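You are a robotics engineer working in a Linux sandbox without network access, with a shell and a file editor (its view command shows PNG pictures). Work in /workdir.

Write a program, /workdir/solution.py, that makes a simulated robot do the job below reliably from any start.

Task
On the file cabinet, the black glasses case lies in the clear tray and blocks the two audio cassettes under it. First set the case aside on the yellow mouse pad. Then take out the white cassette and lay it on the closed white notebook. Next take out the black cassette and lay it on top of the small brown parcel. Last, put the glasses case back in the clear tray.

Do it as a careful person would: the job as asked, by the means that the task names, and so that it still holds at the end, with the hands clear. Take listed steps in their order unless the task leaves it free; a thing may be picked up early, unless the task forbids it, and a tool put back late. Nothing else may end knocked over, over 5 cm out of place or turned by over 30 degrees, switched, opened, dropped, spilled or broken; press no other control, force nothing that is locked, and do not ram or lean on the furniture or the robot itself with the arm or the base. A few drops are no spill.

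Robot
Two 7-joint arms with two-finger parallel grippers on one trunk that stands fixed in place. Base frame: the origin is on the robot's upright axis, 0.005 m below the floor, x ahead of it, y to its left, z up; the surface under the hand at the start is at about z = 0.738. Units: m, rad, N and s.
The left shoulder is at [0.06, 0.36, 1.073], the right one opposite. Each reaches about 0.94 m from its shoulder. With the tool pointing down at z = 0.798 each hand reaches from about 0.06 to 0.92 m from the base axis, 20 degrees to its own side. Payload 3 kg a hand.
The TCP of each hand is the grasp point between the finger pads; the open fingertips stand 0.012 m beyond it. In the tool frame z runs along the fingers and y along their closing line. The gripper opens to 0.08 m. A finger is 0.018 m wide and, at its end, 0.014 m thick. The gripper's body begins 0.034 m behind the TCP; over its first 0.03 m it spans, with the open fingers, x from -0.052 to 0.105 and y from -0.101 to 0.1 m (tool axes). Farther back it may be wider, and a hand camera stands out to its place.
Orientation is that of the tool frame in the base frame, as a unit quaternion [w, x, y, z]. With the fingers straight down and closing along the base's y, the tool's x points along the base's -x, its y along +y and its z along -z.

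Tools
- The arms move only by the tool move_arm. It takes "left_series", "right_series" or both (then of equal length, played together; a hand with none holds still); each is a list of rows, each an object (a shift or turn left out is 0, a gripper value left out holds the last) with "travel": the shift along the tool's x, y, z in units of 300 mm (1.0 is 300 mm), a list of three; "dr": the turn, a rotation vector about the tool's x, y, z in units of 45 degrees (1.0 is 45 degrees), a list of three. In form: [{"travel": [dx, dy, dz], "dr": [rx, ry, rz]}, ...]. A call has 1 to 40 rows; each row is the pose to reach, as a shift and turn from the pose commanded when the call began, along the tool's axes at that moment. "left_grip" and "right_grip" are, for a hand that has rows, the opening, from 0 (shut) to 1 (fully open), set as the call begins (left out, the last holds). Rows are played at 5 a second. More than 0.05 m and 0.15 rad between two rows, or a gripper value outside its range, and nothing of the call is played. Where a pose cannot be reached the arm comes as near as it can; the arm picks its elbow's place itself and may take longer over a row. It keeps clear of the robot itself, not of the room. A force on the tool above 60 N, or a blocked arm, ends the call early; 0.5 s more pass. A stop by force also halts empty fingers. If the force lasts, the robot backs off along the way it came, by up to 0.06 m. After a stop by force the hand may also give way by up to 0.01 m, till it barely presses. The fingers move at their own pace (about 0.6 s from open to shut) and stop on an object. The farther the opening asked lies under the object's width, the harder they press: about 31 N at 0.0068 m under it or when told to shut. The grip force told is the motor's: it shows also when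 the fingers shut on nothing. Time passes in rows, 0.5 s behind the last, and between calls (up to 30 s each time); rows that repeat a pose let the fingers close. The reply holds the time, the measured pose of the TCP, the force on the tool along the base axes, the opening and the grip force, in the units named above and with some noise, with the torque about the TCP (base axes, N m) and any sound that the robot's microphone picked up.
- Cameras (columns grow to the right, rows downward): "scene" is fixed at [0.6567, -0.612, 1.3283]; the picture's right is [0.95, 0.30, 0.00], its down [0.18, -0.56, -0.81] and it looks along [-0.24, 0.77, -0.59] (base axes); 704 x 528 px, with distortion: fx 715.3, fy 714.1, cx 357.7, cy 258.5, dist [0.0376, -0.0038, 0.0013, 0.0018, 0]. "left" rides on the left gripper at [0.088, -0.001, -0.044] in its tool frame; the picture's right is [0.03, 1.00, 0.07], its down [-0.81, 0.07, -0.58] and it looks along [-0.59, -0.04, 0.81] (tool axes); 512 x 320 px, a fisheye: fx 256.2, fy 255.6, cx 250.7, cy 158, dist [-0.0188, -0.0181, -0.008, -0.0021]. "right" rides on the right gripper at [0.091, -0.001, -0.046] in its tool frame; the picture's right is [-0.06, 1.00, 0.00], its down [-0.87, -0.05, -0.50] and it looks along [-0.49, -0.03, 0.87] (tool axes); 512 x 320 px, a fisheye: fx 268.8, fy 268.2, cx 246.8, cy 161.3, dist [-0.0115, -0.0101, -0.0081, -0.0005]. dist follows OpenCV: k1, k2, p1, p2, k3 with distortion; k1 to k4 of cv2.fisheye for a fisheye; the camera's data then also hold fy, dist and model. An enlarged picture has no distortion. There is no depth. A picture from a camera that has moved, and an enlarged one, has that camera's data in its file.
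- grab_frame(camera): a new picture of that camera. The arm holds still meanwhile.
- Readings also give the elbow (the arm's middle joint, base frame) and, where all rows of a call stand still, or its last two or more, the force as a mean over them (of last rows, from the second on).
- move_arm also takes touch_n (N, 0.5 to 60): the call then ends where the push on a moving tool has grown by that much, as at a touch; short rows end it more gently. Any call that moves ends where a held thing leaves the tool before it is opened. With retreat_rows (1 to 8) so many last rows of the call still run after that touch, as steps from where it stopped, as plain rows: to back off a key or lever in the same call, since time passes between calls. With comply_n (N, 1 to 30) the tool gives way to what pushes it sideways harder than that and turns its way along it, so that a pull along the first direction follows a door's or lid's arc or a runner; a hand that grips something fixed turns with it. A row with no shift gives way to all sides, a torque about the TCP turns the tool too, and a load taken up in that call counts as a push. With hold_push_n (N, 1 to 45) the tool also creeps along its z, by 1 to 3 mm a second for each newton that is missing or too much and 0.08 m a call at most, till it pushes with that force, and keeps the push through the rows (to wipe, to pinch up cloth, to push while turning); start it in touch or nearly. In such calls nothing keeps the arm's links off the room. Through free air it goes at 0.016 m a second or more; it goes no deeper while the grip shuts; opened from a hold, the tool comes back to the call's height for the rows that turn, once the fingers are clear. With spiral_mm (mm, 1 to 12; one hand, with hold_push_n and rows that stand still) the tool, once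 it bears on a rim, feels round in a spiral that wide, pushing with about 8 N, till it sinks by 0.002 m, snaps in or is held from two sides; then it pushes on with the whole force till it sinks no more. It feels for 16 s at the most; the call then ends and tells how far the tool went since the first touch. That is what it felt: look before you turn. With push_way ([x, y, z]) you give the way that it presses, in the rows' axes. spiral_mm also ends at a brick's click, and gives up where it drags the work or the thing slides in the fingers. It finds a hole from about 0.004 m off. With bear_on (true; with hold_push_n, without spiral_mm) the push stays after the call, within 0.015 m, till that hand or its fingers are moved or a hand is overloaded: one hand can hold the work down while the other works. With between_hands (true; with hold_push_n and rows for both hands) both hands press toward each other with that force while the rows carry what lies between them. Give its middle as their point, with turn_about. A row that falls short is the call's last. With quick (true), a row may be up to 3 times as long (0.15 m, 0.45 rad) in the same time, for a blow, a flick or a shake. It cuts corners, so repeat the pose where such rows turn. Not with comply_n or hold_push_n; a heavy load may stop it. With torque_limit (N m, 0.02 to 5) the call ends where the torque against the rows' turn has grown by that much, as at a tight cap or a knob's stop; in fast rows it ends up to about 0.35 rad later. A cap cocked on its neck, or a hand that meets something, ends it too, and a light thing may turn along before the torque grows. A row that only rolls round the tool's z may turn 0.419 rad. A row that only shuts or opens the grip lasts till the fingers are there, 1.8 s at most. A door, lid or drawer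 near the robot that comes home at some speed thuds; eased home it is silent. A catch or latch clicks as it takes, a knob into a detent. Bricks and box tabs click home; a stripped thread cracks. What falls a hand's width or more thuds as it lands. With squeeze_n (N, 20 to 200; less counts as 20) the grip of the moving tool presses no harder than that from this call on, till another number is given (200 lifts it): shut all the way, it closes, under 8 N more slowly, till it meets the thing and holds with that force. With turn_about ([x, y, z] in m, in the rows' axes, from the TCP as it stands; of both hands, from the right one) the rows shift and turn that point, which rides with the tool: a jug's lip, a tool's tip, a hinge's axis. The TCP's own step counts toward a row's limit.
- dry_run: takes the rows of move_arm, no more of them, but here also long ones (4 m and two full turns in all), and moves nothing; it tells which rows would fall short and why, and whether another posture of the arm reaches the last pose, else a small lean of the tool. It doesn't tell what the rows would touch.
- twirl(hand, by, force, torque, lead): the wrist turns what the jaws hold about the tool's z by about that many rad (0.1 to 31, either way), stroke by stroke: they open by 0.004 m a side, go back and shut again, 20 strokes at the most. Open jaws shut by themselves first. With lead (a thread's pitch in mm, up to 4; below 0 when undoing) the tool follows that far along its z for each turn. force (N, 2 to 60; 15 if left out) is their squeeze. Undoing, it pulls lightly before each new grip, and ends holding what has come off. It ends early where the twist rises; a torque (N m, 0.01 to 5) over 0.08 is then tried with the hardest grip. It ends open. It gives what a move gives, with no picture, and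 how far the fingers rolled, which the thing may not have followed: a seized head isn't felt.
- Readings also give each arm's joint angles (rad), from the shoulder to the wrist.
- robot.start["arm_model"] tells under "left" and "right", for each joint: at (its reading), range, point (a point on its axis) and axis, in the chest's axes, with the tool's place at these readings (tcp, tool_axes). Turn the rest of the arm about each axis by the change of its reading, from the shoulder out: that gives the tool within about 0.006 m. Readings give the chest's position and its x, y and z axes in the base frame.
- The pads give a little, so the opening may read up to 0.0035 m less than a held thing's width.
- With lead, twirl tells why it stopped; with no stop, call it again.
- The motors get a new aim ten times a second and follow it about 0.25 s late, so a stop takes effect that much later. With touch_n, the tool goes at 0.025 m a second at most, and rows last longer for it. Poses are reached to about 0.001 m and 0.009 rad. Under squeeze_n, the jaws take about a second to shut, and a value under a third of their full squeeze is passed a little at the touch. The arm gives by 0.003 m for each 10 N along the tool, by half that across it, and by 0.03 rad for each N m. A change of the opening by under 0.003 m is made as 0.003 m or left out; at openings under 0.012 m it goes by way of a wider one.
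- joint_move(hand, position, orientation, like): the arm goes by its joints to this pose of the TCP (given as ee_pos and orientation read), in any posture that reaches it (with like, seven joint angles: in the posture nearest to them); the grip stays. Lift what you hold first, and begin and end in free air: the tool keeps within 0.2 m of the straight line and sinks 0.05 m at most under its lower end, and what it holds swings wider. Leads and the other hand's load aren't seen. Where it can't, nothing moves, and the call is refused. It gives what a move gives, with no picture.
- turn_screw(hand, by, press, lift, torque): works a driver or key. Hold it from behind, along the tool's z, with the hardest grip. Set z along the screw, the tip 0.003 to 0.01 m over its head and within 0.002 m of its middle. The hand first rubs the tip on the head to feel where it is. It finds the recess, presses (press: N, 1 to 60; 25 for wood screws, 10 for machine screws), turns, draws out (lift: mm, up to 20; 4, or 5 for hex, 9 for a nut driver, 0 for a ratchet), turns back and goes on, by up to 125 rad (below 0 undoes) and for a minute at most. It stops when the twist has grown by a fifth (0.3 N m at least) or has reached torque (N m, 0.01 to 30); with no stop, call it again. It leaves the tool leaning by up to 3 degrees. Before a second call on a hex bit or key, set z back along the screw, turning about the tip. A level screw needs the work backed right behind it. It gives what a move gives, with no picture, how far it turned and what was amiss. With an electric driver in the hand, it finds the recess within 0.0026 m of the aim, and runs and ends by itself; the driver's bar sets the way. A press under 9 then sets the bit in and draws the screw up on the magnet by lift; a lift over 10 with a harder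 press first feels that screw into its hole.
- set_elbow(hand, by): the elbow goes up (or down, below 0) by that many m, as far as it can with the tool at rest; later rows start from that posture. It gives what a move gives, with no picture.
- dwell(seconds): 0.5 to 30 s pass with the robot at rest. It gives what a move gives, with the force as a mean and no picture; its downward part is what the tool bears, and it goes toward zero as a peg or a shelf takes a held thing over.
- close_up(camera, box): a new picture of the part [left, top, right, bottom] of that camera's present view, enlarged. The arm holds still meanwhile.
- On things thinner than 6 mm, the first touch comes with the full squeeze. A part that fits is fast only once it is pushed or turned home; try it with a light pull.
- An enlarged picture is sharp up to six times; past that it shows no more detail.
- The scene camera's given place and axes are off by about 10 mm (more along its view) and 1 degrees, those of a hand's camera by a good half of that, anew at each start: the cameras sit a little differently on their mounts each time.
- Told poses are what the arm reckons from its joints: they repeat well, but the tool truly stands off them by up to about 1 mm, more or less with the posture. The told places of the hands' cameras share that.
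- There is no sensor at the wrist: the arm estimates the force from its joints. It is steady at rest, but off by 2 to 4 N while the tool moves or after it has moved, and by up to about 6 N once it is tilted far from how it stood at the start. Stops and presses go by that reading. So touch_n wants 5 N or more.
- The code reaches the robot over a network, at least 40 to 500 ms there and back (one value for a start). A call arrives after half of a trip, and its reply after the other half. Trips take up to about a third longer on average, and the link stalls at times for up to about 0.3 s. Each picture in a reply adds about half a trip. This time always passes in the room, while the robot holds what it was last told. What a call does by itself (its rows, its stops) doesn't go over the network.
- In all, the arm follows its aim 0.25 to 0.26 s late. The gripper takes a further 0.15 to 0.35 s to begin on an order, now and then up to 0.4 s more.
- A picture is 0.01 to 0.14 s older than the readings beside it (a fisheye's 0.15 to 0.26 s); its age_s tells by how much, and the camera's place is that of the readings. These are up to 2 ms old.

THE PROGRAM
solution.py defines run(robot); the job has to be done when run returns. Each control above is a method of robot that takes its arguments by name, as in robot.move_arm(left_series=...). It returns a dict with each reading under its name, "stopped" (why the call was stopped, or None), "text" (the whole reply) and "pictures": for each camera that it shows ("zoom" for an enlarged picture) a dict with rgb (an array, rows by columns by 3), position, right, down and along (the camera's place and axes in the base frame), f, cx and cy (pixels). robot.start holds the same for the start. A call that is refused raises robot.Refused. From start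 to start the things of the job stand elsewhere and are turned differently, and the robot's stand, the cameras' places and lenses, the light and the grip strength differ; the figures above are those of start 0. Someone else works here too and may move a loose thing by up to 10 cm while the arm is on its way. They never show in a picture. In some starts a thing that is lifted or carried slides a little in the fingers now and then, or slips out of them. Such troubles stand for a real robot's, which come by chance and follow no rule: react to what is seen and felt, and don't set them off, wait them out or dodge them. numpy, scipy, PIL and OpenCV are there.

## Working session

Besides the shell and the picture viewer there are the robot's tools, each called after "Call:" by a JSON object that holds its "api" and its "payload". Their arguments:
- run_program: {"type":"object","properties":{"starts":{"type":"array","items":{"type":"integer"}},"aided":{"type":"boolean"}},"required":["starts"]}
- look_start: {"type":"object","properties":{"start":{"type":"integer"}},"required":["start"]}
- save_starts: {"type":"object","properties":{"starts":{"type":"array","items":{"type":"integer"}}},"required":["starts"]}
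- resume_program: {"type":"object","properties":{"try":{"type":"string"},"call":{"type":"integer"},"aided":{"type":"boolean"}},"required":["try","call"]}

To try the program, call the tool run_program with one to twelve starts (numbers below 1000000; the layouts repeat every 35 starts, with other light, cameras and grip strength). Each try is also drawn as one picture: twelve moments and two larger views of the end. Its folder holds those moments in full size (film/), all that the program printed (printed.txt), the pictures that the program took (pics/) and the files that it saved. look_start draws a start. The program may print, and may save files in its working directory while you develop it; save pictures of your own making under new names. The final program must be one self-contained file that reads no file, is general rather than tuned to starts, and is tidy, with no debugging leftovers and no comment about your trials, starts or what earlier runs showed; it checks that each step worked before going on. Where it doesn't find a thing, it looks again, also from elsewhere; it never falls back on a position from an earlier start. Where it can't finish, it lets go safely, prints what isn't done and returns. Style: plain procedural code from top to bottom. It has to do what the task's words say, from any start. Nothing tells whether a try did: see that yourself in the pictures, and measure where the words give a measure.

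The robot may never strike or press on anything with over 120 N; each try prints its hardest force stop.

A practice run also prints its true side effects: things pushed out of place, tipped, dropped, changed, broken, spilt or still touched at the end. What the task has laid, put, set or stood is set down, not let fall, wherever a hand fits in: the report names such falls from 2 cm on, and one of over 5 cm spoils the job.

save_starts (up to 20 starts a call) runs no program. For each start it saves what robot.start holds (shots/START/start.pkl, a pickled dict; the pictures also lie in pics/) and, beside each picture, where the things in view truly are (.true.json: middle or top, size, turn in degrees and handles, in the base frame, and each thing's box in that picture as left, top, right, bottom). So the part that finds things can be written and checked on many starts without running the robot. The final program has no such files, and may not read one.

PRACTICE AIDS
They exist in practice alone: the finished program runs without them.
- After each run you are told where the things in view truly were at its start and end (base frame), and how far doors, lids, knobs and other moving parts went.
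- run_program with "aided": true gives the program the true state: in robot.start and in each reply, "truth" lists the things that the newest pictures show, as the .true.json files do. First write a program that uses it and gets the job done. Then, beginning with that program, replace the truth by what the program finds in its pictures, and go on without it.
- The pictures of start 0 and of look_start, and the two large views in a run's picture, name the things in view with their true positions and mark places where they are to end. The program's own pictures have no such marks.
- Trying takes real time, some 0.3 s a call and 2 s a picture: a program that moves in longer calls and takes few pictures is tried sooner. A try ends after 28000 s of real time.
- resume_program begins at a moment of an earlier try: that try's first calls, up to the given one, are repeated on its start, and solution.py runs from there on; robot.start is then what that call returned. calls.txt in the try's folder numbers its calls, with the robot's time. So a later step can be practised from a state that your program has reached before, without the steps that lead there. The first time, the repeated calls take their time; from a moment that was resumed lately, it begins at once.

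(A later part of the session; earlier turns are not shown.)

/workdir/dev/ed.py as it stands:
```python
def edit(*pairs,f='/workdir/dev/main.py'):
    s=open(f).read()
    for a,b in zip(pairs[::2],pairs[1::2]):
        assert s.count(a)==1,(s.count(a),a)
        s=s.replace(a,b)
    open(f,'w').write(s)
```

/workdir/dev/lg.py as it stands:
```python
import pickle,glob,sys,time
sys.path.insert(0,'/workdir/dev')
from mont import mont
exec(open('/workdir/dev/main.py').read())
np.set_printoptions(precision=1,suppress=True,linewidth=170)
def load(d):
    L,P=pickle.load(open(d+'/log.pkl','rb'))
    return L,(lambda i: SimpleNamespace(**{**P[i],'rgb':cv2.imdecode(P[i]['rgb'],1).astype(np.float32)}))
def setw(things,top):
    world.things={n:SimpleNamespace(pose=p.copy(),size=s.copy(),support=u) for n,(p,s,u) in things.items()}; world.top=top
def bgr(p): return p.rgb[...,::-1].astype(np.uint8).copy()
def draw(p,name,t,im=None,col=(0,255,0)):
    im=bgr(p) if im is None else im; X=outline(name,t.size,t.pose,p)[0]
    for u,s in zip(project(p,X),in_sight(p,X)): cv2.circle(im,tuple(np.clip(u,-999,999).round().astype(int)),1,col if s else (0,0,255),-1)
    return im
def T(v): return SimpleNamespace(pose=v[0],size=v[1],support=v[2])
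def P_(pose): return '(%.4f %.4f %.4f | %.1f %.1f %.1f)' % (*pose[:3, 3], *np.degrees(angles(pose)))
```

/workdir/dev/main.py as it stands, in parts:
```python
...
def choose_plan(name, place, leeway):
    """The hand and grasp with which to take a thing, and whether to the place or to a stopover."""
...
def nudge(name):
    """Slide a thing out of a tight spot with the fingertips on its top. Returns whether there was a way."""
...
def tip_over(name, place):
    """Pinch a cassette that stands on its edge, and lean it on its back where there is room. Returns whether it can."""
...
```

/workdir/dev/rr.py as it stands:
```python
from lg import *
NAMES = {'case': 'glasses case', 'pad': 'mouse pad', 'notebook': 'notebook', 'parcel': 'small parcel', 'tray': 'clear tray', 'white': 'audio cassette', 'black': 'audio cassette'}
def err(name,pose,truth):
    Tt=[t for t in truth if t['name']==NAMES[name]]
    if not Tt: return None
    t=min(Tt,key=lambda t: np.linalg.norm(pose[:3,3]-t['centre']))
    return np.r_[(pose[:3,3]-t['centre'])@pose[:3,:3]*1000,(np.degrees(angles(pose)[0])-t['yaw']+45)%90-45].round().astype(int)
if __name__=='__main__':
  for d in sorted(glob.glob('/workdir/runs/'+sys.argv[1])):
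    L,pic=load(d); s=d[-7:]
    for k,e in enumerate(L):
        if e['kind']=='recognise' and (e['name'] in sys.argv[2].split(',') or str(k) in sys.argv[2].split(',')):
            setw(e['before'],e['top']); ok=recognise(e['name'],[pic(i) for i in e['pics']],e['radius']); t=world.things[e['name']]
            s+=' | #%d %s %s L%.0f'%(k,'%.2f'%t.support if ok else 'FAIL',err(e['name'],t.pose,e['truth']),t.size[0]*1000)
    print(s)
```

```bash
cd /workdir/dev && sed -n 680,1100p main.py
```

```text
            world.correction[hand] = change
            world.things["pad"], world.top = pad, pad.pose[2, 3] - pad.size[2] / 2
            return park(hand)
    raise Setback(f"the {hand} camera could not be set up on the mouse pad")


def expect(name, position, base):
    """Note where to look first for a thing that has not been seen yet."""
    size = np.array(SIZE[name])
    world.things[name] = SimpleNamespace(pose=frame([*position[:2], base + size[2] / 2]), size=size, support=0)


def explore():
    """Raise the hands, set up their cameras and find the things."""
    for hand in HANDS:
        above = raised(tcp(hand), max(0, 1.12 - tcp(hand)[2, 3]))
        follow(hand, between(tcp(hand), above) + between(above, watch_pose(hand)))
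    survey()
    expect("pad", WORK_MIDDLE, world.top)
    for hand in HANDS:
        calibrate(hand)
    overview = [take_picture(hand, WORK_MIDDLE, 0.42) for hand in HANDS]
    for name, level in (("case", 0.03), ("tray", 0.004), ("notebook", 0), ("parcel", 0)):
        expect(name, world.things["case"].pose[:3, 3] if name == "tray" else WORK_MIDDLE, world.top + level)
        if name == "tray" or not recognise(name, overview, 0.45):
            locate(name)
    for name, level in (("white", SIZE["black"][2]), ("black", 0)):
        expect(name, world.things["tray"].pose[:3, 3], surface("tray")[2, 3] + level)


# ---------------------------------------------------------------- planning

def surface(place):
    """The middle of the face on which things are laid."""
    thing = world.things[place]
    return raised(thing.pose, TRAY_FLOOR - thing.size[2] / 2 if place == "tray" else thing.size[2] / 2)


def rests_on(name, place):
    thing = world.things[name]
    pose = np.linalg.inv(surface(place)) @ thing.pose
    return (np.linalg.norm(pose[:2, 3]) < world.things[place].size[1] / 4
            and abs(pose[2, 3] - thing.size[2] / 2) < 0.009 and abs(pose[2, 0]) < 0.12)


def pose_cost(hand, pose, tree):
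    """How awkward a pose is: near the end of the reach, near other things or with the wrist wound up."""
    spare = spare_reach(hand, pose)
    room = clearance(tree, np.vstack([arm_balls(hand, pose), arm_balls(hand, raised(pose, 0.05))])) if spare > 0 else -1
    if room < -0.012:
        return np.inf
    winding = 1 + wrist(hand, pose)[1] @ pose[:3, 0]
    return 30 * max(0, 0.015 - spare) + 2 * max(0, 1 - room / 0.015) ** 2 + 0.2 * winding


def best_lay(hand, name, grasp, place, tree):
    """The cost and the tool's pose of the best way to lay a thing in the middle of a place."""
    aside = STRAP / 2 if name == "case" else 0
    options = []
    for turn in (0, np.pi) if name == "case" else np.radians(np.arange(0, 360, 15)):
        pose = surface(place) @ frame(yaw=turn) @ frame([0, aside, world.things[name].size[2] / 2]) @ grasp
        options.append((pose_cost(hand, pose, tree) + 0.2 * (abs(np.sin(2 * turn)) + abs(np.sin(turn))), pose))
    return cheapest(options)


def breadth(name):
    return world.things[name].size[1] + (STRAP if name == "case" else 0)


def grips(name, lying, tree, leeway):
    """The ways to grip a thing across its width, the cheapest first: cost, hand and grasp.

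    The leeway is how far the fingers may have to push its neighbours aside.
    """
    options = []
    for turn, lean, shift in product((0, np.pi), LEANS, (-0.03, -0.015, 0, 0.01, 0.02, 0.03)):
        if name == "case":
            if lean > 0 and shift < 0.09 * lean:  # the camera would come down on it
                continue
            middle = (0, -STRAP / 2, 0.002)
        else:
            middle = (0, 0, TIP * np.cos(lean) + 0.007 * abs(np.sin(lean)) - 0.0025)
        grasp = frame(middle, turn) @ tool_pose([-shift, 0, 0], 0, lean)
        pose = lying @ grasp
        room = clearance(tree, finger_balls(pose, breadth(name) + 0.003))
        if room > -leeway:
            cost = (1.5 * (abs(lean) + np.arccos(min(1, -pose[2, 2]))) + 1000 * shift**2 + 10 * abs(shift)
                    + 200 * max(0, 0.003 - room) + sum(not differ(pose, failed) for failed in world.failed_grips))
            options += [(cost + pose_cost(hand, pose, tree), hand, grasp) for hand in HANDS]
    return sorted((option for option in options if option[0] < np.inf), key=lambda option: option[0])


def choose_plan(name, place, leeway):
    """The hand and grasp with which to take a thing, and whether to the place or to a stopover."""
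    tree = obstacles(name)
    targets = {place: 0}
    if STOPOVER[name] != place and not rests_on(name, STOPOVER[name]):
        targets[STOPOVER[name]] = 1.5
    best, plan = np.inf, None
    lying = world.things[name].pose
    for (cost, hand, grasp), (target, detour) in product(grips(name, lying, tree, leeway), targets.items()):
        if cost + detour < best:
            cost += detour + best_lay(hand, name, grasp, target, tree)[0]
            if cost < best:
                best, plan = cost, SimpleNamespace(name=name, hand=hand, grasp=grasp, origin=lying @ grasp, target=target)
    return plan


def intrusion(name, lying, points, margin):
    """How far the points reach into a thing that is wider by the margin, and from which side."""
    length, width, height = world.things[name].size / 2
    local = apply(np.linalg.inv(lying), points)
    depth = np.min([length, width + margin] - np.abs(local[:, :2]), axis=1)
    depth[np.abs(local[:, 2] - 0.003) > height] = 0
    return max(0, depth.max()), np.sign(local[depth.argmax(), 1])


def way_out(name, tree):
    """The level poses through which to slide a thing so that it can be gripped, or comes to lie flat."""
    thing = world.things[name]
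    middle, normal = thing.pose[:3, 3], thing.pose[:3, 2]
    level = frame(middle + np.abs(thing.pose[2, :2]) @ thing.size[:2] / 2 * UP, angles(thing.pose)[0])
    if abs(thing.pose[2, 1]) > ON_EDGE:
        prop = apply(np.linalg.inv(level), tree.data[tree.query_ball_point(level[:3, 3], 0.1)])
        return [level, level @ frame([-0.04 * np.sign(prop[prop[:, 2] > -0.03, 0].sum()), 0, 0])]
    if normal[2] < 0.94:
        return [level, raised(level, 0.035, unit(normal * [1, 1, 0]))]
    notebook = thing_points("notebook")
    slack = intrusion(name, level, tree.data, 0)[0] + 0.002
    shifts = np.outer((0.005, 0.01, 0.015, 0.022, 0.03, 0.045, 0.06, 0.08, 0.1), np.exp(1j * np.arange(12) * np.pi / 6))
    moves = [(10 * abs(shift) + 0.6 * abs(turn), shift, turn)
             for shift, turn in product(np.r_[0, shifts.ravel()], np.linspace(-1.5, 1.5, 7))]
    best, way = np.inf, []
    for effort, shift, turn in sorted(moves, key=lambda move: move[0]):
        poses = [level @ frame(spatial(share * shift, 0), share * turn) for share in np.linspace(0, 1, 8)]
        if effort >= best or any(intrusion(name, pose, tree.data, 0)[0] > slack for pose in poses[::-1]):
            continue
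        push, side = intrusion(name, poses[-1], notebook, FINGER_LANE)
        for cost, _, _ in grips(name, poses[-1], tree, 0.005)[:1] if push < 0.035 else []:
            if effort + cost + 40 * push < best:  # a sidestep makes room for a finger next to the notebook
                sidestep = [poses[-1] @ frame([0, side * FINGER_LANE, 0]), poses[-1]] if push else []
                best, way = effort + cost + 40 * push, poses + sidestep if effort or push else []
    return way


# ---------------------------------------------------------------- handling

def nudge(name):
    """Slide a thing out of a tight spot with the fingertips on its top. Returns whether there was a way."""
    thing, tree = world.things[name], obstacles(name, "notebook")
    way = way_out(name, tree)
    if not way:
        return False
    upper = 1 if abs(thing.pose[2, 1]) > ON_EDGE else 2
    spot = raised(thing.pose, np.sign(thing.pose[2, upper]) * thing.size[upper] / 2, thing.pose[:3, upper])[:3, 3]
    options = []
    for hand, yaw, lean in product(HANDS, np.radians(np.arange(-120, 121, 15)), LEANS):
        poses = [pose @ np.linalg.inv(way[0]) @ tool_pose(spot + TIP * UP, yaw, lean) for pose in way]
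        cost = abs(lean) + 5 * abs(poses[0][:3, 1] @ thing.pose[:3, upper])
        options.append((cost + max(pose_cost(hand, pose, tree) for pose in poses), hand, poses))
    cost, hand, poses = cheapest(options)
    if cost == np.inf:
        return False
    park(OTHER[hand])
    travel(hand, raised(poses[0], 0.05))
    set_grip(hand, 0.024)
    if feel(hand, raised(poses[0], -0.01)):
        sunk = tcp(hand)[2, 3] - poses[0][2, 3]
        play(hand, [raised(pose, sunk) for pose in through(poses, 0.002)], hold_push_n=6)
    glide(hand, raised(tcp(hand), 0.08))
    set_grip(hand, OPEN)
    return True


def tip_over(name, place):
    """Pinch a cassette that stands on its edge, and lean it on its back where there is room. Returns whether it can."""
    thing, tree = world.things[name], obstacles(name)
    if name not in CASSETTES or abs(thing.pose[2, 1]) < ON_EDGE:
        return False
    side = np.sign(thing.pose[2, 1])
    leaning = frame([0, -side * 0.01, thing.size[1] / 2], roll=side * np.pi / 3)
    options = []
    for hand, turn, lean, shift in product(HANDS, (0, np.pi), LEANS, (-0.038, -0.02, 0, 0.02, 0.038)):
        grasp = frame([shift, side * thing.size[1] / 2, 0], roll=-side * np.pi / 2) @ tool_pose(np.zeros(3), turn, lean)
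        pose = thing.pose @ grasp
        cost = pose_cost(hand, pose, tree) if clearance(tree, finger_balls(pose, 0.02)) > -0.003 else np.inf
        for target, yaw in product((place, "tray"), (0, np.pi)):
            goal = surface(target) @ frame(yaw=yaw) @ leaning @ grasp
            options.append((cost + abs(lean) + 10 * abs(shift) + pose_cost(hand, goal, tree), hand, grasp, goal))
    cost, hand, grasp, goal = cheapest(options)
    if cost == np.inf:
        return False
    pose = thing.pose @ grasp
    park(OTHER[hand])
    travel(hand, raised(pose, -0.05, pose[:3, 2]))
    set_grip(hand, 0.028)
    feel(hand, pose)
    set_grip(hand, 0)
    if abs(opening(hand) - thing.size[2]) > 0.004:
        set_grip(hand, 0.028)
        raise Setback(f"the fingers missed the edge of the {LABEL[name]}")
    world.held = SimpleNamespace(name=name, hand=hand, grasp=grasp, origin=pose)
    travel(hand, raised(goal, 0.04))
    feel(hand, raised(goal, -0.012))
    release()
    set_grip(hand, OPEN)
    return True


def pick_up(plan):
    """Look at the thing from just above it and grip it, unless it has been moved. Returns whether it is held."""
    name, hand = plan.name, plan.hand
    planned = world.things[name].pose
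    park(OTHER[hand])
    travel(hand, raised(plan.origin, 0.08, planned[:3, 2]))
    if not look_at(name) or differ(planned, world.things[name].pose):
        return False
    thing = world.things[name]
    pose, normal = thing.pose @ plan.grasp, thing.pose[:3, 2]
    set_grip(hand, breadth(name) + 0.007)
    glide(hand, raised(pose, 0.04, normal))
    feel(hand, raised(pose, 0.005, normal))
    set_grip(hand, breadth(name) + 0.003)  # the tray's walls slope inward
    feel(hand, pose)
    if (tcp(hand) - pose)[:3, 3] @ normal < 0.004:
        set_grip(hand, 0)
        if thing.size[1] - 0.008 < opening(hand) < breadth(name) + 0.004:
            world.held = altered(plan, grasp=np.linalg.inv(thing.pose) @ tcp(hand))
            return True
        set_grip(hand, opening(hand) + 0.01)
    raise Setback(f"the fingers did not get round the {LABEL[name]}")


def still_holding():
    set_grip(world.held.hand, 0)
    return opening(world.held.hand) > 0.006


def aim():
    """See how the thing sits in the fingers now. Returns the tool's pose that lays it on its target."""
    held = world.held
    hand, name, thing = held.hand, held.name, world.things[held.name]
    pictures = [take_picture(side, thing.pose[:3, 3], 0.1) for side in (hand, OTHER[hand])]
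    guesses = [altered(thing, pose=thing.pose @ frame([slide, 0, 0], 0, pitch))
               for slide, pitch in product((0, -0.007, 0.007), (0, -0.15, 0.15))]
    seen = max((fit(name, guess, pictures, [0.006, 0.004] + FINE, GRIPPED)[0] for guess in guesses),
               key=lambda match: match.support)
    pose = seen.pose if seen.support > 0.65 else thing.pose
    yaw, pitch, _ = angles(pose)
    tree = obstacles(name)
    for share in (1, 0.5, 0):  # level it as far as the arm's reach allows
        grasp = np.linalg.inv(frame(pose[:3, 3], yaw, share * pitch)) @ tcp(hand)
        cost, goal = best_lay(hand, name, grasp, held.target, tree)
        if cost < np.inf:
            held.grasp = grasp
            return goal
    return lay_pose()


def lay_pose():
    held = world.held
    cost, goal = best_lay(held.hand, held.name, held.grasp, held.target, obstacles(held.name))
    if cost == np.inf:
        raise Setback(f"the {LABEL[held.target]} is out of reach with this grip")
    return goal


def release():
    """Open just enough to clear the thing, the case's strap included, and lift the hand off."""
    hand, thing = world.held.hand, world.things[world.held.name]
    overhang = max(0, thing.size[1] + STRAP - 0.002 - opening(hand)) if world.held.name == "case" else 0
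    world.held = None
    set_grip(hand, opening(hand) + overhang + 0.009)
    glide(hand, raised(tcp(hand), overhang / 2, -thing.pose[:3, 1]))
    glide(hand, raised(tcp(hand), 0.08))


def target_stays():
    """Whether the target is still where it was. In doubt, look from higher up, where less of it is hidden."""
    hand, target = world.held.hand, world.held.target
    planned = world.things[target]
    if not look_at(target) or differ(planned.pose, world.things[target].pose):
        world.things[target] = planned
        travel(hand, raised(tcp(hand), 0.1))
        if not look_at(target):
            raise Setback(f"the {LABEL[target]} is not where it was")
        if differ(planned.pose, world.things[target].pose):
            return False
    world.things[target] = planned  # that was seen with nothing in the way
    return True


def put_down():
    """Carry the held thing over its target, check that this is still there, and set it down by touch."""
    hand, name, target = world.held.hand, world.held.name, world.held.target
    hover = 0.052 if target == "tray" else 0.03
    for _ in range(4):
        travel(hand, raised(lay_pose(), hover))
        if not target_stays():
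            continue
        goal = aim()
        glide(hand, raised(goal, hover - 0.008))
        if still_holding() and feel(hand, raised(goal, -0.012)) and tcp(hand)[2, 3] < goal[2, 3] + 0.012:
            return release()
        if not still_holding():
            raise Setback(f"the {LABEL[name]} slipped out")
    raise Setback(f"the {LABEL[name]} does not come down on the {LABEL[target]}")


def back_off():
    """Put back what is still held, and lift the hands clear."""
    if world.held and still_holding():
        hand = world.held.hand
        with suppress(Setback):
            travel(hand, raised(world.held.origin, 0.055))
        feel(hand, raised(tcp(hand), world.top - tcp(hand)[2, 3]))
        release()
    world.held = None
    for hand in HANDS:
        if tcp(hand)[2, 3] < world.top + 0.13:
            play(hand, between(tcp(hand), raised(tcp(hand), world.top + 0.14 - tcp(hand)[2, 3]), 0.015))
        set_grip(hand, OPEN)
        lift_elbow(hand)


def transfer(name, place):
    """Move a thing to a place, and look again after each try till it is seen to rest there."""
    world.failed_grips = []
    laid = False
    for _ in range(12):
        locate(name)
        locate(place)
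        if laid and rests_on(name, place):
            return
        look_at("tray")
        laid, plan = False, choose_plan(name, place, 0)
        try:
            if not plan and not nudge(name):
                survey()
                plan = choose_plan(name, place, 0.005)
                if not plan:
                    break
            if plan and pick_up(plan):
                put_down()
                laid = True
        except Setback as setback:
            print(f"Trying the {LABEL[name]} again: {setback}")
            world.failed_grips += [plan.origin] if plan else []
            back_off()
    if not rests_on(name, place):
        raise Setback(f"the {LABEL[name]} could not be brought to the {LABEL[place]}")


def run(robot):
    world.robot, world.reading, world.held = robot, robot.start, None
    world.things, world.top = {}, WORK_MIDDLE[2]
    world.clutter = {hand: np.zeros((0, 3)) for hand in HANDS}
    world.correction = {hand: np.eye(4) for hand in HANDS}
    world.mount = {hand: np.linalg.inv(tcp(hand)) @ camera_pose(robot.start["pictures"][hand]) for hand in HANDS}
    undone = list(STEPS)
    try:
        explore()
        for name, place in STEPS:
            survey()
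            transfer(name, place)
            undone.remove((name, place))
        for hand in HANDS:
            park(hand)
        for name, place in STEPS[1:]:
            undone = [(name, place)]
            locate(name)
            locate(place)
            if not rests_on(name, place):
                transfer(name, place)
        print("Done: the cassettes lie on the notebook and the parcel, and the glasses case is back in the tray.")
    except (Setback, robot.Refused) as setback:
        print(f"Stopped: {setback}.")
        print("Not done:", "; ".join(f"{LABEL[name]} to the {LABEL[place]}" for name, place in undone))
    with suppress(Setback):
        back_off()
        for hand in HANDS:
            park(hand)
```

```bash
cd /workdir/dev && cat wrap.py; echo ------; cat drop.py; echo -----; cat x1.py; echo -----; cat wo.py; echo ----; cat sum.sh; cat ed.py; ls ../ ; ls ../runs 2>/dev/null | tail -30
```

```text
# ======== development wrapper
import pickle, time, builtins, traceback
_LOG, _PICS, _TXT = [], [], []
def _say(*a):
    _TXT.append('%6.1f ' % world.reading['t'] + ' '.join(str(x) for x in a))
def _p(pose): return '(%.4f %.4f %.4f | %.1f %.1f %.1f)' % (*pose[:3, 3], *np.degrees(angles(pose)))
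def _wrap(name):
    def deco(f):
        orig = globals()[name]
        globals()[name] = lambda *a, **k: f(orig, *a, **k)
    return deco
_NAMES = {'case': 'glasses case', 'pad': 'mouse pad', 'notebook': 'notebook', 'parcel': 'small parcel', 'tray': 'clear tray', 'white': 'audio cassette', 'black': 'audio cassette'}
def _err(name, pose):
    T = [t for t in _R.truth if t['name'] == _NAMES[name]]
    if not T: return ''
    t = min(T, key=lambda t: np.linalg.norm(pose[:3, 3] - t['centre']))
    return 'ERR %s yaw %.0f tilt %s' % (((pose[:3, 3] - t['centre']) @ pose[:3, :3] * 1000).round().astype(int), (np.degrees(angles(pose)[0]) - t['yaw'] + 45) % 90 - 45, t.get('tilt'))
class _Robot:
    def __init__(s, r): s.r, s.start, s.Refused, s.truth, s.n = r, r.start, r.Refused, [], 0
    def move_arm(s, **k):
        s.n += 1; r = s.r.move_arm(**k)
        extra = [l for l in r['text'].split('chest axes')[-1].split('\n')[1:] if l.strip()]
        if (r['stopped'] and 'touch_n' not in k) or any('ound' in l for l in extra): _say('  STOP call', s.n, (r['stopped'] or '')[:70], [l for l in extra if 'ound' in l])
        return r
    def set_elbow(s, **k):
        s.n += 1; r = s.r.set_elbow(**k); q = r[k['hand'] + '_joint angles']
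        if abs(q[2]) > 0.5 or r['stopped']: _say('  elbow', q[:3], r['stopped'])
        return r
    def close_up(s, **k):
        s.n += 1; r = s.r.close_up(**k)
        new = r.get('truth') or []
        s.truth = new + [t for t in s.truth if t['name'] not in {u['name'] for u in new}]
        return r
def _things(): return {n: (t.pose.copy(), t.size.copy(), t.support) for n, t in world.things.items()}
@_wrap('take_picture')
def _(o, hand, *a):
    p = o(hand, *a); p.id = len(_PICS); _PICS.append({**vars(p), 'rgb': cv2.imencode('.jpg', p.rgb.astype(np.uint8), [1, 97])[1], 'hand': hand}); return p
@_wrap('recognise')
def _(o, name, pictures, radius):
    before = _things(); ok = o(name, pictures, radius); t = world.things[name]
    _LOG.append(dict(kind='recognise', name=name, pics=[p.id for p in pictures], radius=radius, before=before, after=_things(), ok=ok, top=world.top, truth=_R.truth))
    d = np.linalg.norm((before[name][0] - t.pose)[:3, 3])
    _say('  see#%d' % (len(_LOG) - 1), name, '%.2f' % t.support if ok else 'FAILED', _p(t.pose), 'L %.3f' % t.size[0], 'MOVED %.3f' % d if d > 0.01 and before[name][2] else '', _err(name, t.pose))
    return ok
@_wrap('raised_points')
def _(o, pictures):
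    X = o(pictures); _LOG.append(dict(kind='survey', pics=[p.id for p in pictures], points=X.astype(np.float32), top=world.top, things=_things(), truth=_R.truth)); return X
@_wrap('fit')
def _(o, name, thing, pictures, reaches, slack):
    r = o(name, thing, pictures, reaches, slack)
    if slack is WITH_CAMERA: _say('calib', len(pictures), '%.3f' % r[0].support, _p(r[1]), _err(name, r[0].pose))
    _R.fits.append(r[0]); del _R.fits[:-9]
    return r
@_wrap('choose_plan')
def _(o, name, place, leeway):
    t0 = time.process_time(); p = o(name, place, leeway)
    _LOG.append(dict(kind='plan', name=name, place=place, things=_things(), clutter=dict(world.clutter), top=world.top, correction=world.correction, mount=world.mount, reading={k: v for k, v in world.reading.items() if k not in ('pictures', 'truth')}))
    if p:
        tree = obstacles(name); G = world.things[name].pose @ p.grasp; c, Q = best_lay(p.hand, name, p.grasp, p.target, tree)
        _say('PLAN#%d' % (len(_LOG) - 1), name, p.target, p.hand, 'call', _R.n, _p(p.grasp @ DOWN), 'cost %.2f %.2f' % (pose_cost(p.hand, G, tree), c), 'room %.3f %.3f' % (clearance(tree, arm_balls(p.hand, G)), clearance(tree, arm_balls(p.hand, Q))), 'finger %.4f' % clearance(tree, finger_balls(G, breadth(name) + 0.003)), '%.1fs' % (time.process_time() - t0))
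    else: _say('PLAN#%d NONE' % (len(_LOG) - 1), name, 'call', _R.n)
    return p
@_wrap('way_out')
def _(o, name, tree):
    t0 = time.process_time(); r = o(name, tree); _say('NUDGE', len(r), r and _p(np.linalg.inv(r[0]) @ r[-1]), '%.1fs' % (time.process_time() - t0)); return r
@_wrap('tip_over')
def _(o, *a):
    r = o(*a)
    if r: _say('NUDGE tipped over')
    return r
@_wrap('feel')
def _(o, hand, goal, *a, **k):
    r = o(hand, goal, *a, **k); _say('  feel', ((tcp(hand) - goal)[:3, 3] * 1000).round(1), (world.reading['stopped'] or ':').split(':')[1][:16]); return r
@_wrap('pick_up')
def _(o, plan):
    r = o(plan)
    if r: _say('  grip %.4f of %.4f force' % (opening(plan.hand), world.things[plan.name].size[1]), world.reading[plan.hand + '_grip_force'], 'call', _R.n)
    return r
@_wrap('aim')
def _(o):
    h = world.held; was = world.things[h.name].pose.copy(); before = _things(); r = o(); b = max(_R.fits, key=lambda f: f.support)
    _LOG.append(dict(kind='aim', name=h.name, pics=[len(_PICS) - 2, len(_PICS) - 1], before=before, after={h.name: (b.pose, b.size, b.support)}, top=world.top))
    _say('  aim#%d %.2f' % (len(_LOG) - 1, b.support), _p(np.linalg.inv(was) @ b.pose), 'w %.4f' % opening(h.hand), _err(h.name, b.pose)); return r
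@_wrap('follow')
def _(o, hand, poses):
    if len(poses) > 6:
        tree = obstacles(world.held and world.held.name)
        room = clearance(tree, np.vstack([arm_balls(hand, p) for p in poses]))
        if room < 0.008: _say('  tight %.3f' % room)
        if world.held: _say('  carry height %.3f' % (max((p @ np.linalg.inv(world.held.grasp))[2, 3] for p in poses) - world.things[world.held.name].size[2] / 2 - world.top))
    return o(hand, poses)
def print(*a):
    _say('PRINT', *a)
    if not str(a[0]).startswith('Trying'): builtins.print(*a)
@_wrap('run')
def _(o, robot):
    global _R
    _R = _Robot(robot); _R.fits = []
    try:
        if 'RESUME' in globals():
            e = pickle.load(open('/workdir/runs/%s/log.pkl' % RESUME[0], 'rb'))[0][RESUME[1]]
            _R.start = {**robot.start, 'pictures': {h: robot.grab_frame(camera=h)['pictures'][h] for h in HANDS}}
            world.robot, world.reading, world.held, world.top, world.clutter, world.failed_grips = _R, _R.start, None, e['top'], e['clutter'], []
            world.things = {n: SimpleNamespace(pose=p, size=s, support=u) for n, (p, s, u) in e['things'].items()}
            world.mount = {h: np.linalg.inv(tcp(h)) @ camera_pose(_R.start['pictures'][h]) for h in HANDS}
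            if 'correction' in e: world.correction = e['correction']
            else:
                C = [[float(x) for x in l.split('(')[1].split(')')[0].replace('|', '').split()] for l in open('/workdir/runs/%s/trace.txt' % RESUME[0]) if 'calib' in l]
                world.correction = {h: frame(c[:3], *np.radians(c[3:])) for h, c in zip(HANDS, C)}
            experiment()
        else: o(_R)
    except Exception: _say(traceback.format_exc()); print('CRASH', traceback.format_exc()[-100:])
    finally:
        _say('cpu', time.process_time())
        open('trace.txt', 'w').write('\n'.join(_TXT) + '\n'); pickle.dump((_LOG, _PICS), open('log.pkl', 'wb'))
------

# ======== practice harness: lets things fall on purpose
_DROPS = {('case', 'pad'): 1, ('white', 'notebook'): 3, ('black', 'parcel'): 3, ('case', 'tray'): 1}
_D = SimpleNamespace(rng=None)
@_wrap('transfer')
def _(o, name, place):
    if _D.rng is None: _D.rng = np.random.default_rng(int(abs(world.robot.start['right_ee_pos'][0]) * 1e4) + SEED)
    _D.step, _D.first = (name, place), world.things[name].pose.copy(); return o(name, place)
@_wrap('put_down')
def _(o):
    h = world.held
    if _DROPS[_D.step] > 0:
        _DROPS[_D.step] -= 1
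        a, b = _D.first[:3, 3], surface(_D.step[1])[:3, 3]; way = (b - a) * [1, 1, 0]; tree = obstacles(h.name)
        for k in range(30):
            at = a + _D.rng.uniform(0, 1) ** 1.3 * 0.9 * way
            at[2] = world.top + world.things[h.name].size[2] / 2 + {'case': 0.06, 'white': 0.069, 'black': 0.085}[h.name]
            G = frame(at, _D.rng.uniform(-0.5, 0.5)) @ frame(-world.things[h.name].pose[:3, 3]) @ tcp(h.hand)
            G = G if k else frame(at - world.things[h.name].pose[:3, 3]) @ tcp(h.hand)
            G = frame(at, angles(G @ np.linalg.inv(h.grasp))[0]) @ h.grasp
            if pose_cost(h.hand, G, tree) < 1: break
        else: return o()
        d = unit(way) * 0.02; travel(h.hand, frame(-d) @ G); world.held = None
        play(h.hand, [G, frame(d) @ G], **{h.hand + '_grip': 1.0}); world.things[h.name].pose = G @ np.linalg.inv(h.grasp)
        _say('DROP', h.name, 'call', _R.n); raise Setback('dropped on purpose')
    return o()
-----
RESUME=('011_start47',32); NM='black'
def tr():
    look_at('tray'); look_at(NM)
    rel=np.linalg.inv(world.things['tray'].pose)@world.things[NM].pose
    print([(t['name'][:5],np.round(t['centre'],4).tolist()[:2],t['yaw']) for t in _R.truth if t['name'] in ('clear tray','writing pad')],'rel',_p(rel)); return rel
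def experiment():
    hand='right'
    for goal,n in ((0.012,5),(0,5),(-0.012,3),(0,3),(0.012,10),(0,10)):
        rel=tr(); w=world.things[NM]; T=world.things['tray'].pose
        pose=w.pose@frame([0,0,0.0055+TIP],np.pi)@DOWN
        set_grip(hand,0.02); travel(hand,raised(pose,0.03)); feel(hand,raised(pose,-0.008))
        play(hand,between(tcp(hand),raised(tcp(hand),goal-rel[1,3],T[:3,1]),0.001),hold_push_n=n); print(goal,n,world.reading['right_force'],world.reading['stopped'])
        glide(hand,raised(tcp(hand),0.08)); set_grip(hand,OPEN)
    tr()
-----
from rr import *
for a in sys.argv[1:]:
    d,ks=a.split(':'); L,pic=load('/workdir/runs/'+d)
    for k in ks.split(','):
        e=L[int(k)]; t0=time.time()
        if e['kind']=='plan':
            setw(e['things'],e['top']); world.clutter=e['clutter']; world.reading=e['reading']; world.failed_grips=[]; world.held=None; n=e['name']
            p=choose_plan(n,e['place'],0.001); r=way_out(n,obstacles(n,'notebook'))
            print(d,k,n,P_(world.things[n].pose),'plan' if p else 'none',len(r),r and P_(np.linalg.inv(r[0])@r[-1]),r and intrusion(n,r[-1],thing_points('notebook'),FINGER_LANE)[0],'%.1fs'%(time.time()-t0))
        else:
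            setw(e['before'],e['top']); ok=recognise(e['name'],[pic(i) for i in e['pics']],e['radius']); t=world.things[e['name']]
            print(d,k,e['name'],ok,'%.2f'%t.support,P_(t.pose),err(e['name'],t.pose,e['truth']),'%.1fs'%(time.time()-t0))
----
#!/bin/bash
for d in /workdir/runs/$1*; do echo "== ${d##*/} plans $(grep -c PLAN $d/trace.txt)"; grep -E "DROP|NUDGE|STOP|PRINT [^D]|FAILED|MOVED|tight|NONE|Error|elbow" $d/trace.txt | grep -vE "see#3 |on purpose" | sed -E 's/ +/ /g; s/L 0\.[0-9]+ //; s/PRINT Trying the//; s/stopped in row//' | cut -c1-125 | head -${2:-30}; done
def edit(*pairs,f='/workdir/dev/main.py'):
    s=open(f).read()
    for a,b in zip(pairs[::2],pairs[1::2]):
        assert s.count(a)==1,(s.count(a),a)
        s=s.replace(a,b)
    open(f,'w').write(s)
dev
pics
runs
shots
solution.py
start0
tmp
009_start1
009_start6
010_start14
010_start16
010_start2
010_start3
010_start5
010_start6
011_start35
011_start39
011_start42
011_start43
011_start44
011_start45
011_start46
011_start47
011_start48
011_start50
011_start54
011_start6
012_start47
013_start47
014_start42
015_start47
016_start42
016_start43
016_start44
016_start47
016_start50
016_start51
```

```bash
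cd /workdir/dev && python - <<'E'
from ed import edit
edit("choose_plan(name, place, 0)\n","choose_plan(name, place, 0.001)\n",
"if not plan and not nudge(name):","if not (plan or tip_over(name, place) or nudge(name)):")
E
./sum.sh 016 60; python wo.py 016_start44:49,53,61 016_start47:39
```

```text
== 016_start42 plans 23
 147.2 DROP case call 96
 150.7 see#15 case 0.95 (0.6021 -0.0926 0.7509 | -138.4 -4.2 0.0) MOVED 0.062 ERR [0 0 1] yaw -0 tilt 4
 235.8 DROP white call 164
 239.2 see#31 white 0.99 (0.6353 0.0135 0.7476 | -131.0 -0.4 -0.0) MOVED 0.057 ERR [0 1 1] yaw 0 tilt 0
 267.5 DROP white call 186
 270.9 see#36 white 0.99 (0.6617 -0.0062 0.7430 | -132.5 -0.1 -13.4) MOVED 0.061 ERR [0 0 1] yaw -1 tilt 13
 270.9 PLAN#39 NONE white call 195
 270.9 NUDGE [ 1. -30. 0.] 1.7s
 301.1 see#40 white 0.99 (0.6638 -0.0267 0.7353 | -133.2 -0.4 -0.2) MOVED 0.022 ERR [0 0 0] yaw -0 tilt 0
 301.1 PLAN#43 NONE white call 208
 301.1 NUDGE [10. 0. 0.] 0.4s
 328.0 see#44 white 1.00 (0.6738 -0.0263 0.7351 | -133.1 -0.1 -0.2) MOVED 0.010 ERR [-1 0 0] yaw -0 tilt 0
 328.0 PLAN#47 NONE white call 221
 328.0 NUDGE [10. 0. 0.] 0.9s
 347.2 PLAN#51 NONE white call 233
 347.2 NUDGE [10. 0. 0.] 0.7s
 366.3 PLAN#55 NONE white call 245
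 366.3 NUDGE [10. 0. 0.] 0.8s
 385.7 PLAN#59 NONE white call 257
 385.7 NUDGE [10. 0. 0.] 0.9s
 404.9 see#60 white 1.00 (0.7121 -0.0269 0.7345 | -133.4 -0.2 -0.0) MOVED 0.010 ERR [-1 1 -1] yaw -0 tilt 0
 404.9 PLAN#63 NONE white call 269
 404.9 NUDGE [10. 0. 0.] 1.1s
 424.3 PLAN#67 NONE white call 281
 424.3 NUDGE [-22. 21. 0.] 1.5s
 447.4 see#68 white 1.00 (0.7004 -0.0067 0.7349 | -133.3 -0.2 -0.1) MOVED 0.030 ERR [0 0 0] yaw -0 tilt 0
 466.7  white cassette again: the left arm fell short
 575.4 DROP black call 373
 578.8 see#87 black 0.96 (0.7027 0.0767 0.7434 | -127.2 -9.1 -1.1) MOVED 0.077 ERR [0 1 0] yaw -0 tilt 8
 597.2 DROP black call 393
 600.6 see#92 black 0.98 (0.7122 0.0596 0.7436 | -124.1 -0.8 -14.9) MOVED 0.077 ERR [0 0 1] yaw -0 tilt 15
 628.4 DROP black call 414
 631.6 see#97 black 0.99 (0.7238 -0.0136 0.7351 | -128.0 -0.5 0.2) MOVED 0.086 ERR [0 0 0] yaw -0 tilt 0
 631.6 PLAN#100 NONE black call 423
 631.6 NUDGE [-5. 40. 0.] 2.5s
 659.5 see#101 black 0.99 (0.7204 0.0258 0.7348 | -128.1 -0.3 0.3) MOVED 0.040 ERR [-1 0 0] yaw -0 tilt 0
 675.5  black cassette again: the fingers did not get round the black cassette
 700.3  black cassette again: the fingers did not get round the black cassette
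 798.2 DROP case call 531
 801.8 see#127 case 0.97 (0.7591 -0.1100 0.7741 | 141.9 -19.2 0.0) MOVED 0.054 ERR [1 1 1] yaw 1 tilt 20
== 016_start43 plans 23
 140.7 DROP case call 96
 144.0 see#15 case 0.95 (0.6504 -0.0870 0.7508 | -134.7 -1.8 -18.3) MOVED 0.056 ERR [0 0 1] yaw 0 tilt 11
 239.8 DROP white call 201
 243.0 see#51 white 0.99 (0.7656 -0.0962 0.7512 | -118.4 -0.1 -0.2) MOVED 0.066 ERR [0 0 0] yaw -0 tilt 0
 261.8 DROP white call 221
 265.1 see#56 white 0.99 (0.6596 -0.0023 0.7451 | -118.4 -0.0 -0.2) MOVED 0.057 ERR [0 0 0] yaw -0 tilt 0
 283.6 DROP white call 241
 286.9 see#61 white 0.99 (0.7603 -0.0820 0.7514 | -139.6 -0.2 -0.1) MOVED 0.058 ERR [0 0 0] yaw 0 tilt 0
 286.9 PLAN#64 NONE white call 250
 286.9 NUDGE [20. -2. 0.] 1.1s
 309.8 see#65 white 0.99 (0.7791 -0.0831 0.7513 | -139.6 0.1 -0.0) MOVED 0.019 ERR [1 1 0] yaw 0 tilt 0
 394.0 DROP black call 323
 397.0 see#81 black 0.99 (0.7490 0.0050 0.7349 | -135.3 -0.7 3.9) MOVED 0.083 ERR [1 1 0] yaw -0 tilt 4
 397.0 PLAN#84 NONE black call 332
 397.0 NUDGE [10. -0. 0.] 0.5s
 415.3 PLAN#88 NONE black call 344
 415.3 NUDGE [10. -0. 0.] 0.6s
 443.3 see#89 black 0.99 (0.7687 0.0048 0.7355 | -137.3 -0.2 5.5) MOVED 0.010 ERR [ 0 0 -1] yaw -0 tilt 5
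 443.3 PLAN#92 NONE black call 358
 443.3 NUDGE [ -0. -10. 0.] 0.8s
 461.5 PLAN#96 NONE black call 370
 461.5 NUDGE [-14. 15. 0.] 1.1s
 490.5 see#97 black 0.99 (0.7543 0.0101 0.7347 | -135.8 -0.4 3.8) MOVED 0.020 ERR [1 0 0] yaw 0 tilt 4
 512.1  black cassette again: the fingers did not get round the black cassette
 535.5 DROP black call 412
 538.6 see#107 black 1.00 (0.7277 0.1278 0.7924 | -136.3 -0.6 -0.1) MOVED 0.026 ERR [ 0 0 -1] yaw -0 tilt 0
 557.4 DROP black call 432
 560.5 see#112 black 0.99 (0.7506 0.0278 0.7397 | -131.5 -0.7 -13.6) MOVED 0.079 ERR [0 0 0] yaw -1 tilt 14
 582.4  black cassette again: the fingers did not get round the black cassette
 671.4 DROP case call 519
 674.7 see#133 case 0.89 (0.6973 -0.0937 0.7833 | 131.8 37.3 0.0) MOVED 0.029 ERR [0 1 0] yaw -0 tilt 42
== 016_start44 plans 17
 181.5 DROP case call 96
 185.8 see#15 case 0.73 (0.7373 -0.0184 0.7883 | 55.8 -6.7 -0.0) MOVED 0.025 ERR [ 3 13 10] yaw 13 tilt 0
 200.4 see#19 case 0.92 (0.7482 -0.0248 0.7773 | -136.9 -0.6 0.0) MOVED 0.017 ERR [-2 -1 -1] yaw 0 tilt 0
 221.7  glasses case again: the fingers did not get round the glasses case
 345.6 DROP white call 193
 349.8 see#41 white 0.99 (0.6356 0.0731 0.7477 | -137.5 -0.8 -0.4) MOVED 0.055 ERR [ 0 -2 2] yaw -0 tilt 0
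 386.4 DROP white call 216
 390.9 see#46 white 0.99 (0.6646 0.0530 0.7428 | -131.1 -1.9 -14.2) MOVED 0.061 ERR [ 0 -1 1] yaw -0 tilt 14
 390.9 PLAN#49 NONE white call 225
 390.9 NUDGE [ 11. -10. 0.] 1.8s
 420.2 see#50 white 0.98 (0.6769 0.0429 0.7410 | -130.7 -1.0 -11.0) MOVED 0.016 ERR [0 0 1] yaw 0 tilt 11
 420.2 PLAN#53 NONE white call 238
 420.2 NUDGE [-0. -0. 0.] 1.5s
 483.0  white cassette again: the fingers did not get round the white cassette
 488.6 PLAN#61 NONE white call 273
 488.6 NUDGE [ 4. -3. 0.] 1.7s
 517.0 PLAN#65 NONE white call 286
 517.0 NUDGE [-3. -4. 0.] 0.5s
 541.6 PLAN#69 NONE white call 299
 541.6 NUDGE [10. 1. 0.] 0.5s
 565.4 PLAN#73 NONE white call 311
 565.4 NUDGE [ 4. -3. 0.] 0.8s
 588.7 PLAN#77 NONE white call 323
 588.7 NUDGE [ 4. -3. 0.] 1.6s
 612.6 PLAN#81 NONE white call 335
 612.6 NUDGE [ 4. -3. 0.] 0.9s
 635.8 PLAN#85 NONE white call 347
 635.8 NUDGE [10. 1. 0.] 1.0s
 660.6 PLAN#89 NONE white call 359
 660.6 NUDGE [10. 1. 0.] 1.1s
 684.9 PRINT Stopped: the white cassette could not be brought to the notebook.
 684.9 PRINT Not done: white cassette to the notebook; black cassette to the parcel; glasses case to the tray
== 016_start47 plans 14
 149.4 DROP case call 95
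 152.9 see#15 case 0.95 (0.6326 -0.0805 0.7569 | -141.6 -4.0 0.0) MOVED 0.058 ERR [0 1 1] yaw 0 tilt 3
 242.5 DROP white call 164
 246.0 see#31 white FAILED (0.7208 -0.0089 0.8106 | -129.8 0.0 0.0) ERR [ 4 2 49] yaw 0 tilt 44
 253.6 see#32 white 0.97 (0.7214 -0.0053 0.7622 | -129.9 -0.3 43.3) MOVED 0.049 ERR [1 0 0] yaw 0 tilt 44
 253.6 PLAN#35 NONE white call 177
 253.6 NUDGE [-26. -31. 0.] 0.7s
 285.5 see#36 white 0.99 (0.7080 -0.0149 0.7419 | -128.5 -0.2 3.3) MOVED 0.026 ERR [-1 1 -1] yaw 0 tilt 3
 285.5 PLAN#39 NONE white call 191
 285.5 NUDGE [10. 1. 0.] 0.8s
 305.1 PLAN#43 NONE white call 203
 305.1 NUDGE [ 4. -3. 0.] 0.7s
 323.8 PLAN#47 NONE white call 215
 323.8 NUDGE [ 4. -3. 0.] 0.6s
 342.7 PLAN#51 NONE white call 227
 342.7 NUDGE [5. 0. 0.] 0.9s
 361.8 PLAN#55 NONE white call 239
 361.8 NUDGE [5. 0. 0.] 1.4s
 382.0 PLAN#59 NONE white call 251
 382.0 NUDGE [5. 0. 0.] 2.1s
 402.5 PLAN#63 NONE white call 263
 402.5 NUDGE [5. 0. 0.] 2.3s
 423.8 PLAN#67 NONE white call 275
 423.8 NUDGE [ 0. -5. 0.] 2.2s
 444.6 PLAN#71 NONE white call 287
 444.6 NUDGE [-4. 40. 0.] 2.4s
 469.9 see#72 white 0.99 (0.7328 0.0161 0.7421 | -129.4 -0.1 3.6) MOVED 0.040 ERR [-1 0 -1] yaw 1 tilt 3
 492.6  white cassette again: the fingers did not get round the white cassette
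 497.4 PRINT Stopped: the white cassette could not be brought to the notebook.
 497.4 PRINT Not done: white cassette to the notebook; black cassette to the parcel; glasses case to the tray
== 016_start50 plans 14
 65.7 elbow [-0.148, 0.243, 0.506] None
 175.6 DROP case call 99
 179.7 see#15 case 0.96 (0.5929 -0.1720 0.7634 | -152.0 1.6 -0.0) MOVED 0.055 ERR [0 0 0] yaw 0 tilt 5
 292.6 DROP white call 169
 297.2 see#31 white FAILED (0.7073 -0.1326 0.8139 | -139.6 0.0 0.0) ERR [ 1 20 47] yaw -1 tilt 50
 307.1 see#32 white FAILED (0.7073 -0.1326 0.8139 | -139.6 0.0 0.0) ERR [ 1 20 47] yaw -1 tilt 50
 316.7 see#33 white FAILED (0.7073 -0.1326 0.8139 | -139.6 0.0 0.0) ERR [ 1 20 47] yaw -1 tilt 50
 327.3 see#34 white 0.91 (0.6887 -0.1229 0.7491 | -147.0 -21.8 -8.1) MOVED 0.068 ERR [ 1 4 -19] yaw -8 tilt 50
 340.6 see#38 white FAILED (0.6887 -0.1229 0.7491 | -147.0 -21.8 -8.1) ERR [ 1 4 -19] yaw -8 tilt 50
 340.6 see#39 white FAILED (0.6887 -0.1229 0.7491 | -147.0 -21.8 -8.1) ERR [ 1 4 -19] yaw -8 tilt 50
 350.8 see#40 white 0.99 (0.6950 -0.1175 0.7664 | -139.7 -0.2 50.0) MOVED 0.019 ERR [ 0 0 -1] yaw -1 tilt 50
 350.8 PLAN#43 NONE white call 204
 350.8 NUDGE [30. 26. 0.] 0.3s
 371.6 see#44 white 0.99 (0.6898 -0.1101 0.7455 | -138.3 -0.2 3.5) MOVED 0.023 ERR [ 0 0 -1] yaw -0 tilt 4
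 371.6 PLAN#47 NONE white call 215
 371.6 NUDGE [10. -1. 0.] 0.3s
 393.9 see#48 white 0.99 (0.7000 -0.1100 0.7456 | -138.5 -0.1 3.4) MOVED 0.010 ERR [0 0 0] yaw -1 tilt 4
 393.9 PLAN#51 NONE white call 227
 393.9 NUDGE [-7. -7. 0.] 0.5s
 416.4 PLAN#55 NONE white call 239
 416.4 NUDGE [ -1. -10. 0.] 0.5s
 439.5 see#56 white 0.99 (0.6921 -0.1261 0.7456 | -139.1 0.0 3.4) MOVED 0.011 ERR [0 0 0] yaw -0 tilt 3
 439.5 PLAN#59 NONE white call 251
 439.5 NUDGE [-0. -5. 0.] 0.5s
 461.5 PLAN#63 NONE white call 263
 461.5 NUDGE [ -1. -10. 0.] 0.7s
 484.4 PLAN#67 NONE white call 275
 484.4 NUDGE [ 3. -4. 0.] 0.6s
 506.6 PLAN#71 NONE white call 287
 506.6 NUDGE [ -1. -15. 0.] 0.8s
 530.0 see#72 white 0.99 (0.6950 -0.1563 0.7435 | -139.3 0.1 0.1) MOVED 0.013 ERR [-1 -1 0] yaw -0 tilt 0
 530.0 see#74 tray 0.75 (0.7782 -0.2129 0.7629 | 42.3 0.0 0.0) MOVED 0.011 ERR [0 0 1] yaw 1 tilt 0
 530.0 PLAN#75 NONE white call 299
 530.0 NUDGE [15. -1. 0.] 0.9s
 553.6 see#76 white 0.99 (0.7091 -0.1574 0.7434 | -139.2 0.0 0.0) MOVED 0.014 ERR [ 0 0 -1] yaw -0 tilt 0
 553.6 see#78 tray 0.73 (0.7864 -0.2190 0.7629 | 42.2 0.0 0.0) MOVED 0.010 ERR [1 0 1] yaw 0 tilt 0
 553.6 PLAN#79 NONE white call 311
 553.6 NUDGE [-20. 23. 0.] 0.8s
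 578.9 PRINT Stopped: the white cassette could not be brought to the notebook.
 578.9 PRINT Not done: white cassette to the notebook; black cassette to the parcel; glasses case to the tray
== 016_start51 plans 3
 140.4 DROP case call 92
 143.7 see#15 case 0.96 (0.6211 -0.1063 0.7593 | -138.4 -0.4 0.0) MOVED 0.056 ERR [ 0 -1 0] yaw -0 tilt 0
 222.3 DROP white call 160
 225.7 see#31 white FAILED (0.8257 -0.0621 0.8093 | -138.2 0.0 0.0) ERR [ 0 -3 33] yaw -0 tilt 70
 230.7 see#32 white FAILED (0.8257 -0.0621 0.8093 | -138.2 0.0 0.0) ERR [ 0 -3 33] yaw -0 tilt 70
 236.0 see#33 white FAILED (0.8257 -0.0621 0.8093 | -138.2 0.0 0.0) ERR [ 0 -3 33] yaw -0 tilt 70
 250.1 see#34 white FAILED (0.8257 -0.0621 0.8093 | -138.2 0.0 0.0) ERR [ 0 -3 33] yaw -0 tilt 70
 267.8 see#35 white FAILED (0.8257 -0.0621 0.8093 | -138.2 0.0 0.0) ERR [ 0 -3 33] yaw -0 tilt 70
 287.7 see#36 white FAILED (0.8257 -0.0621 0.8093 | -138.2 0.0 0.0) ERR [ 0 -3 33] yaw -0 tilt 70
 304.3 see#37 white FAILED (0.8257 -0.0621 0.8093 | -138.2 0.0 0.0) ERR [ 0 -3 33] yaw -0 tilt 70
 304.3 PRINT Stopped: the white cassette is nowhere to be seen.
 304.3 PRINT Not done: white cassette to the notebook; black cassette to the parcel; glasses case to the tray
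016_start44 49 white (0.6646 0.0530 0.7428 | -131.1 -1.9 -14.2) none 8 (-0.0000 -0.0050 0.0000 | -0.0 0.0 0.0) 0 1.0s
016_start44 53 white (0.6769 0.0429 0.7410 | -130.7 -1.0 -11.0) none 8 (0.0000 -0.0220 0.0000 | 0.0 0.0 0.0) 0 1.6s
016_start44 61 white (0.6769 0.0457 0.7400 | -130.7 -1.2 -10.8) none 8 (-0.0000 -0.0300 0.0000 | 0.0 0.0 0.0) 0 2.4s
016_start47 39 white (0.7080 -0.0149 0.7419 | -128.5 -0.2 3.3) none 10 (-0.0050 0.0087 0.0000 | 0.0 0.0 0.0) 0.004136946489368312 4.3s
```

```bash
ls /workdir/runs/016_start47 /workdir/runs/016_start47/film; cd /workdir/dev; cat rr.py vl.py
```

```text
/workdir/runs/016_start47:
calls.txt
film
film.png
log.pkl
pics
printed.txt
solution.py
trace.txt

/workdir/runs/016_start47/film:
00_0s.png
01_29s.png
02_57s.png
03_84s.png
04_110s.png
05_141s.png
06_166s.png
07_211s.png
08_268s.png
09_337s.png
10_418s.png
11_504s.png
from lg import *
NAMES = {'case': 'glasses case', 'pad': 'mouse pad', 'notebook': 'notebook', 'parcel': 'small parcel', 'tray': 'clear tray', 'white': 'audio cassette', 'black': 'audio cassette'}
def err(name,pose,truth):
    Tt=[t for t in truth if t['name']==NAMES[name]]
    if not Tt: return None
    t=min(Tt,key=lambda t: np.linalg.norm(pose[:3,3]-t['centre']))
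    return np.r_[(pose[:3,3]-t['centre'])@pose[:3,:3]*1000,(np.degrees(angles(pose)[0])-t['yaw']+45)%90-45].round().astype(int)
if __name__=='__main__':
  for d in sorted(glob.glob('/workdir/runs/'+sys.argv[1])):
    L,pic=load(d); s=d[-7:]
    for k,e in enumerate(L):
        if e['kind']=='recognise' and (e['name'] in sys.argv[2].split(',') or str(k) in sys.argv[2].split(',')):
            setw(e['before'],e['top']); ok=recognise(e['name'],[pic(i) for i in e['pics']],e['radius']); t=world.things[e['name']]
            s+=' | #%d %s %s L%.0f'%(k,'%.2f'%t.support if ok else 'FAIL',err(e['name'],t.pose,e['truth']),t.size[0]*1000)
    print(s)
from lg import *
ims=[];lab=[]
for a in sys.argv[1:]:
    d,ks=a.split(':'); L,pic=load('/workdir/runs/'+d)
    for k in ks.split(','):
        e=L[int(k)]
        for i in e['pics']: ims.append(draw(pic(i),e['name'],T(e['after'][e['name']]))); lab.append(d[4:]+'#'+k)
mont(ims,4 if len(ims)<=12 else 6,'/workdir/tmp/a.png',lab,0.8 if len(ims)<=12 else 0.6)
```

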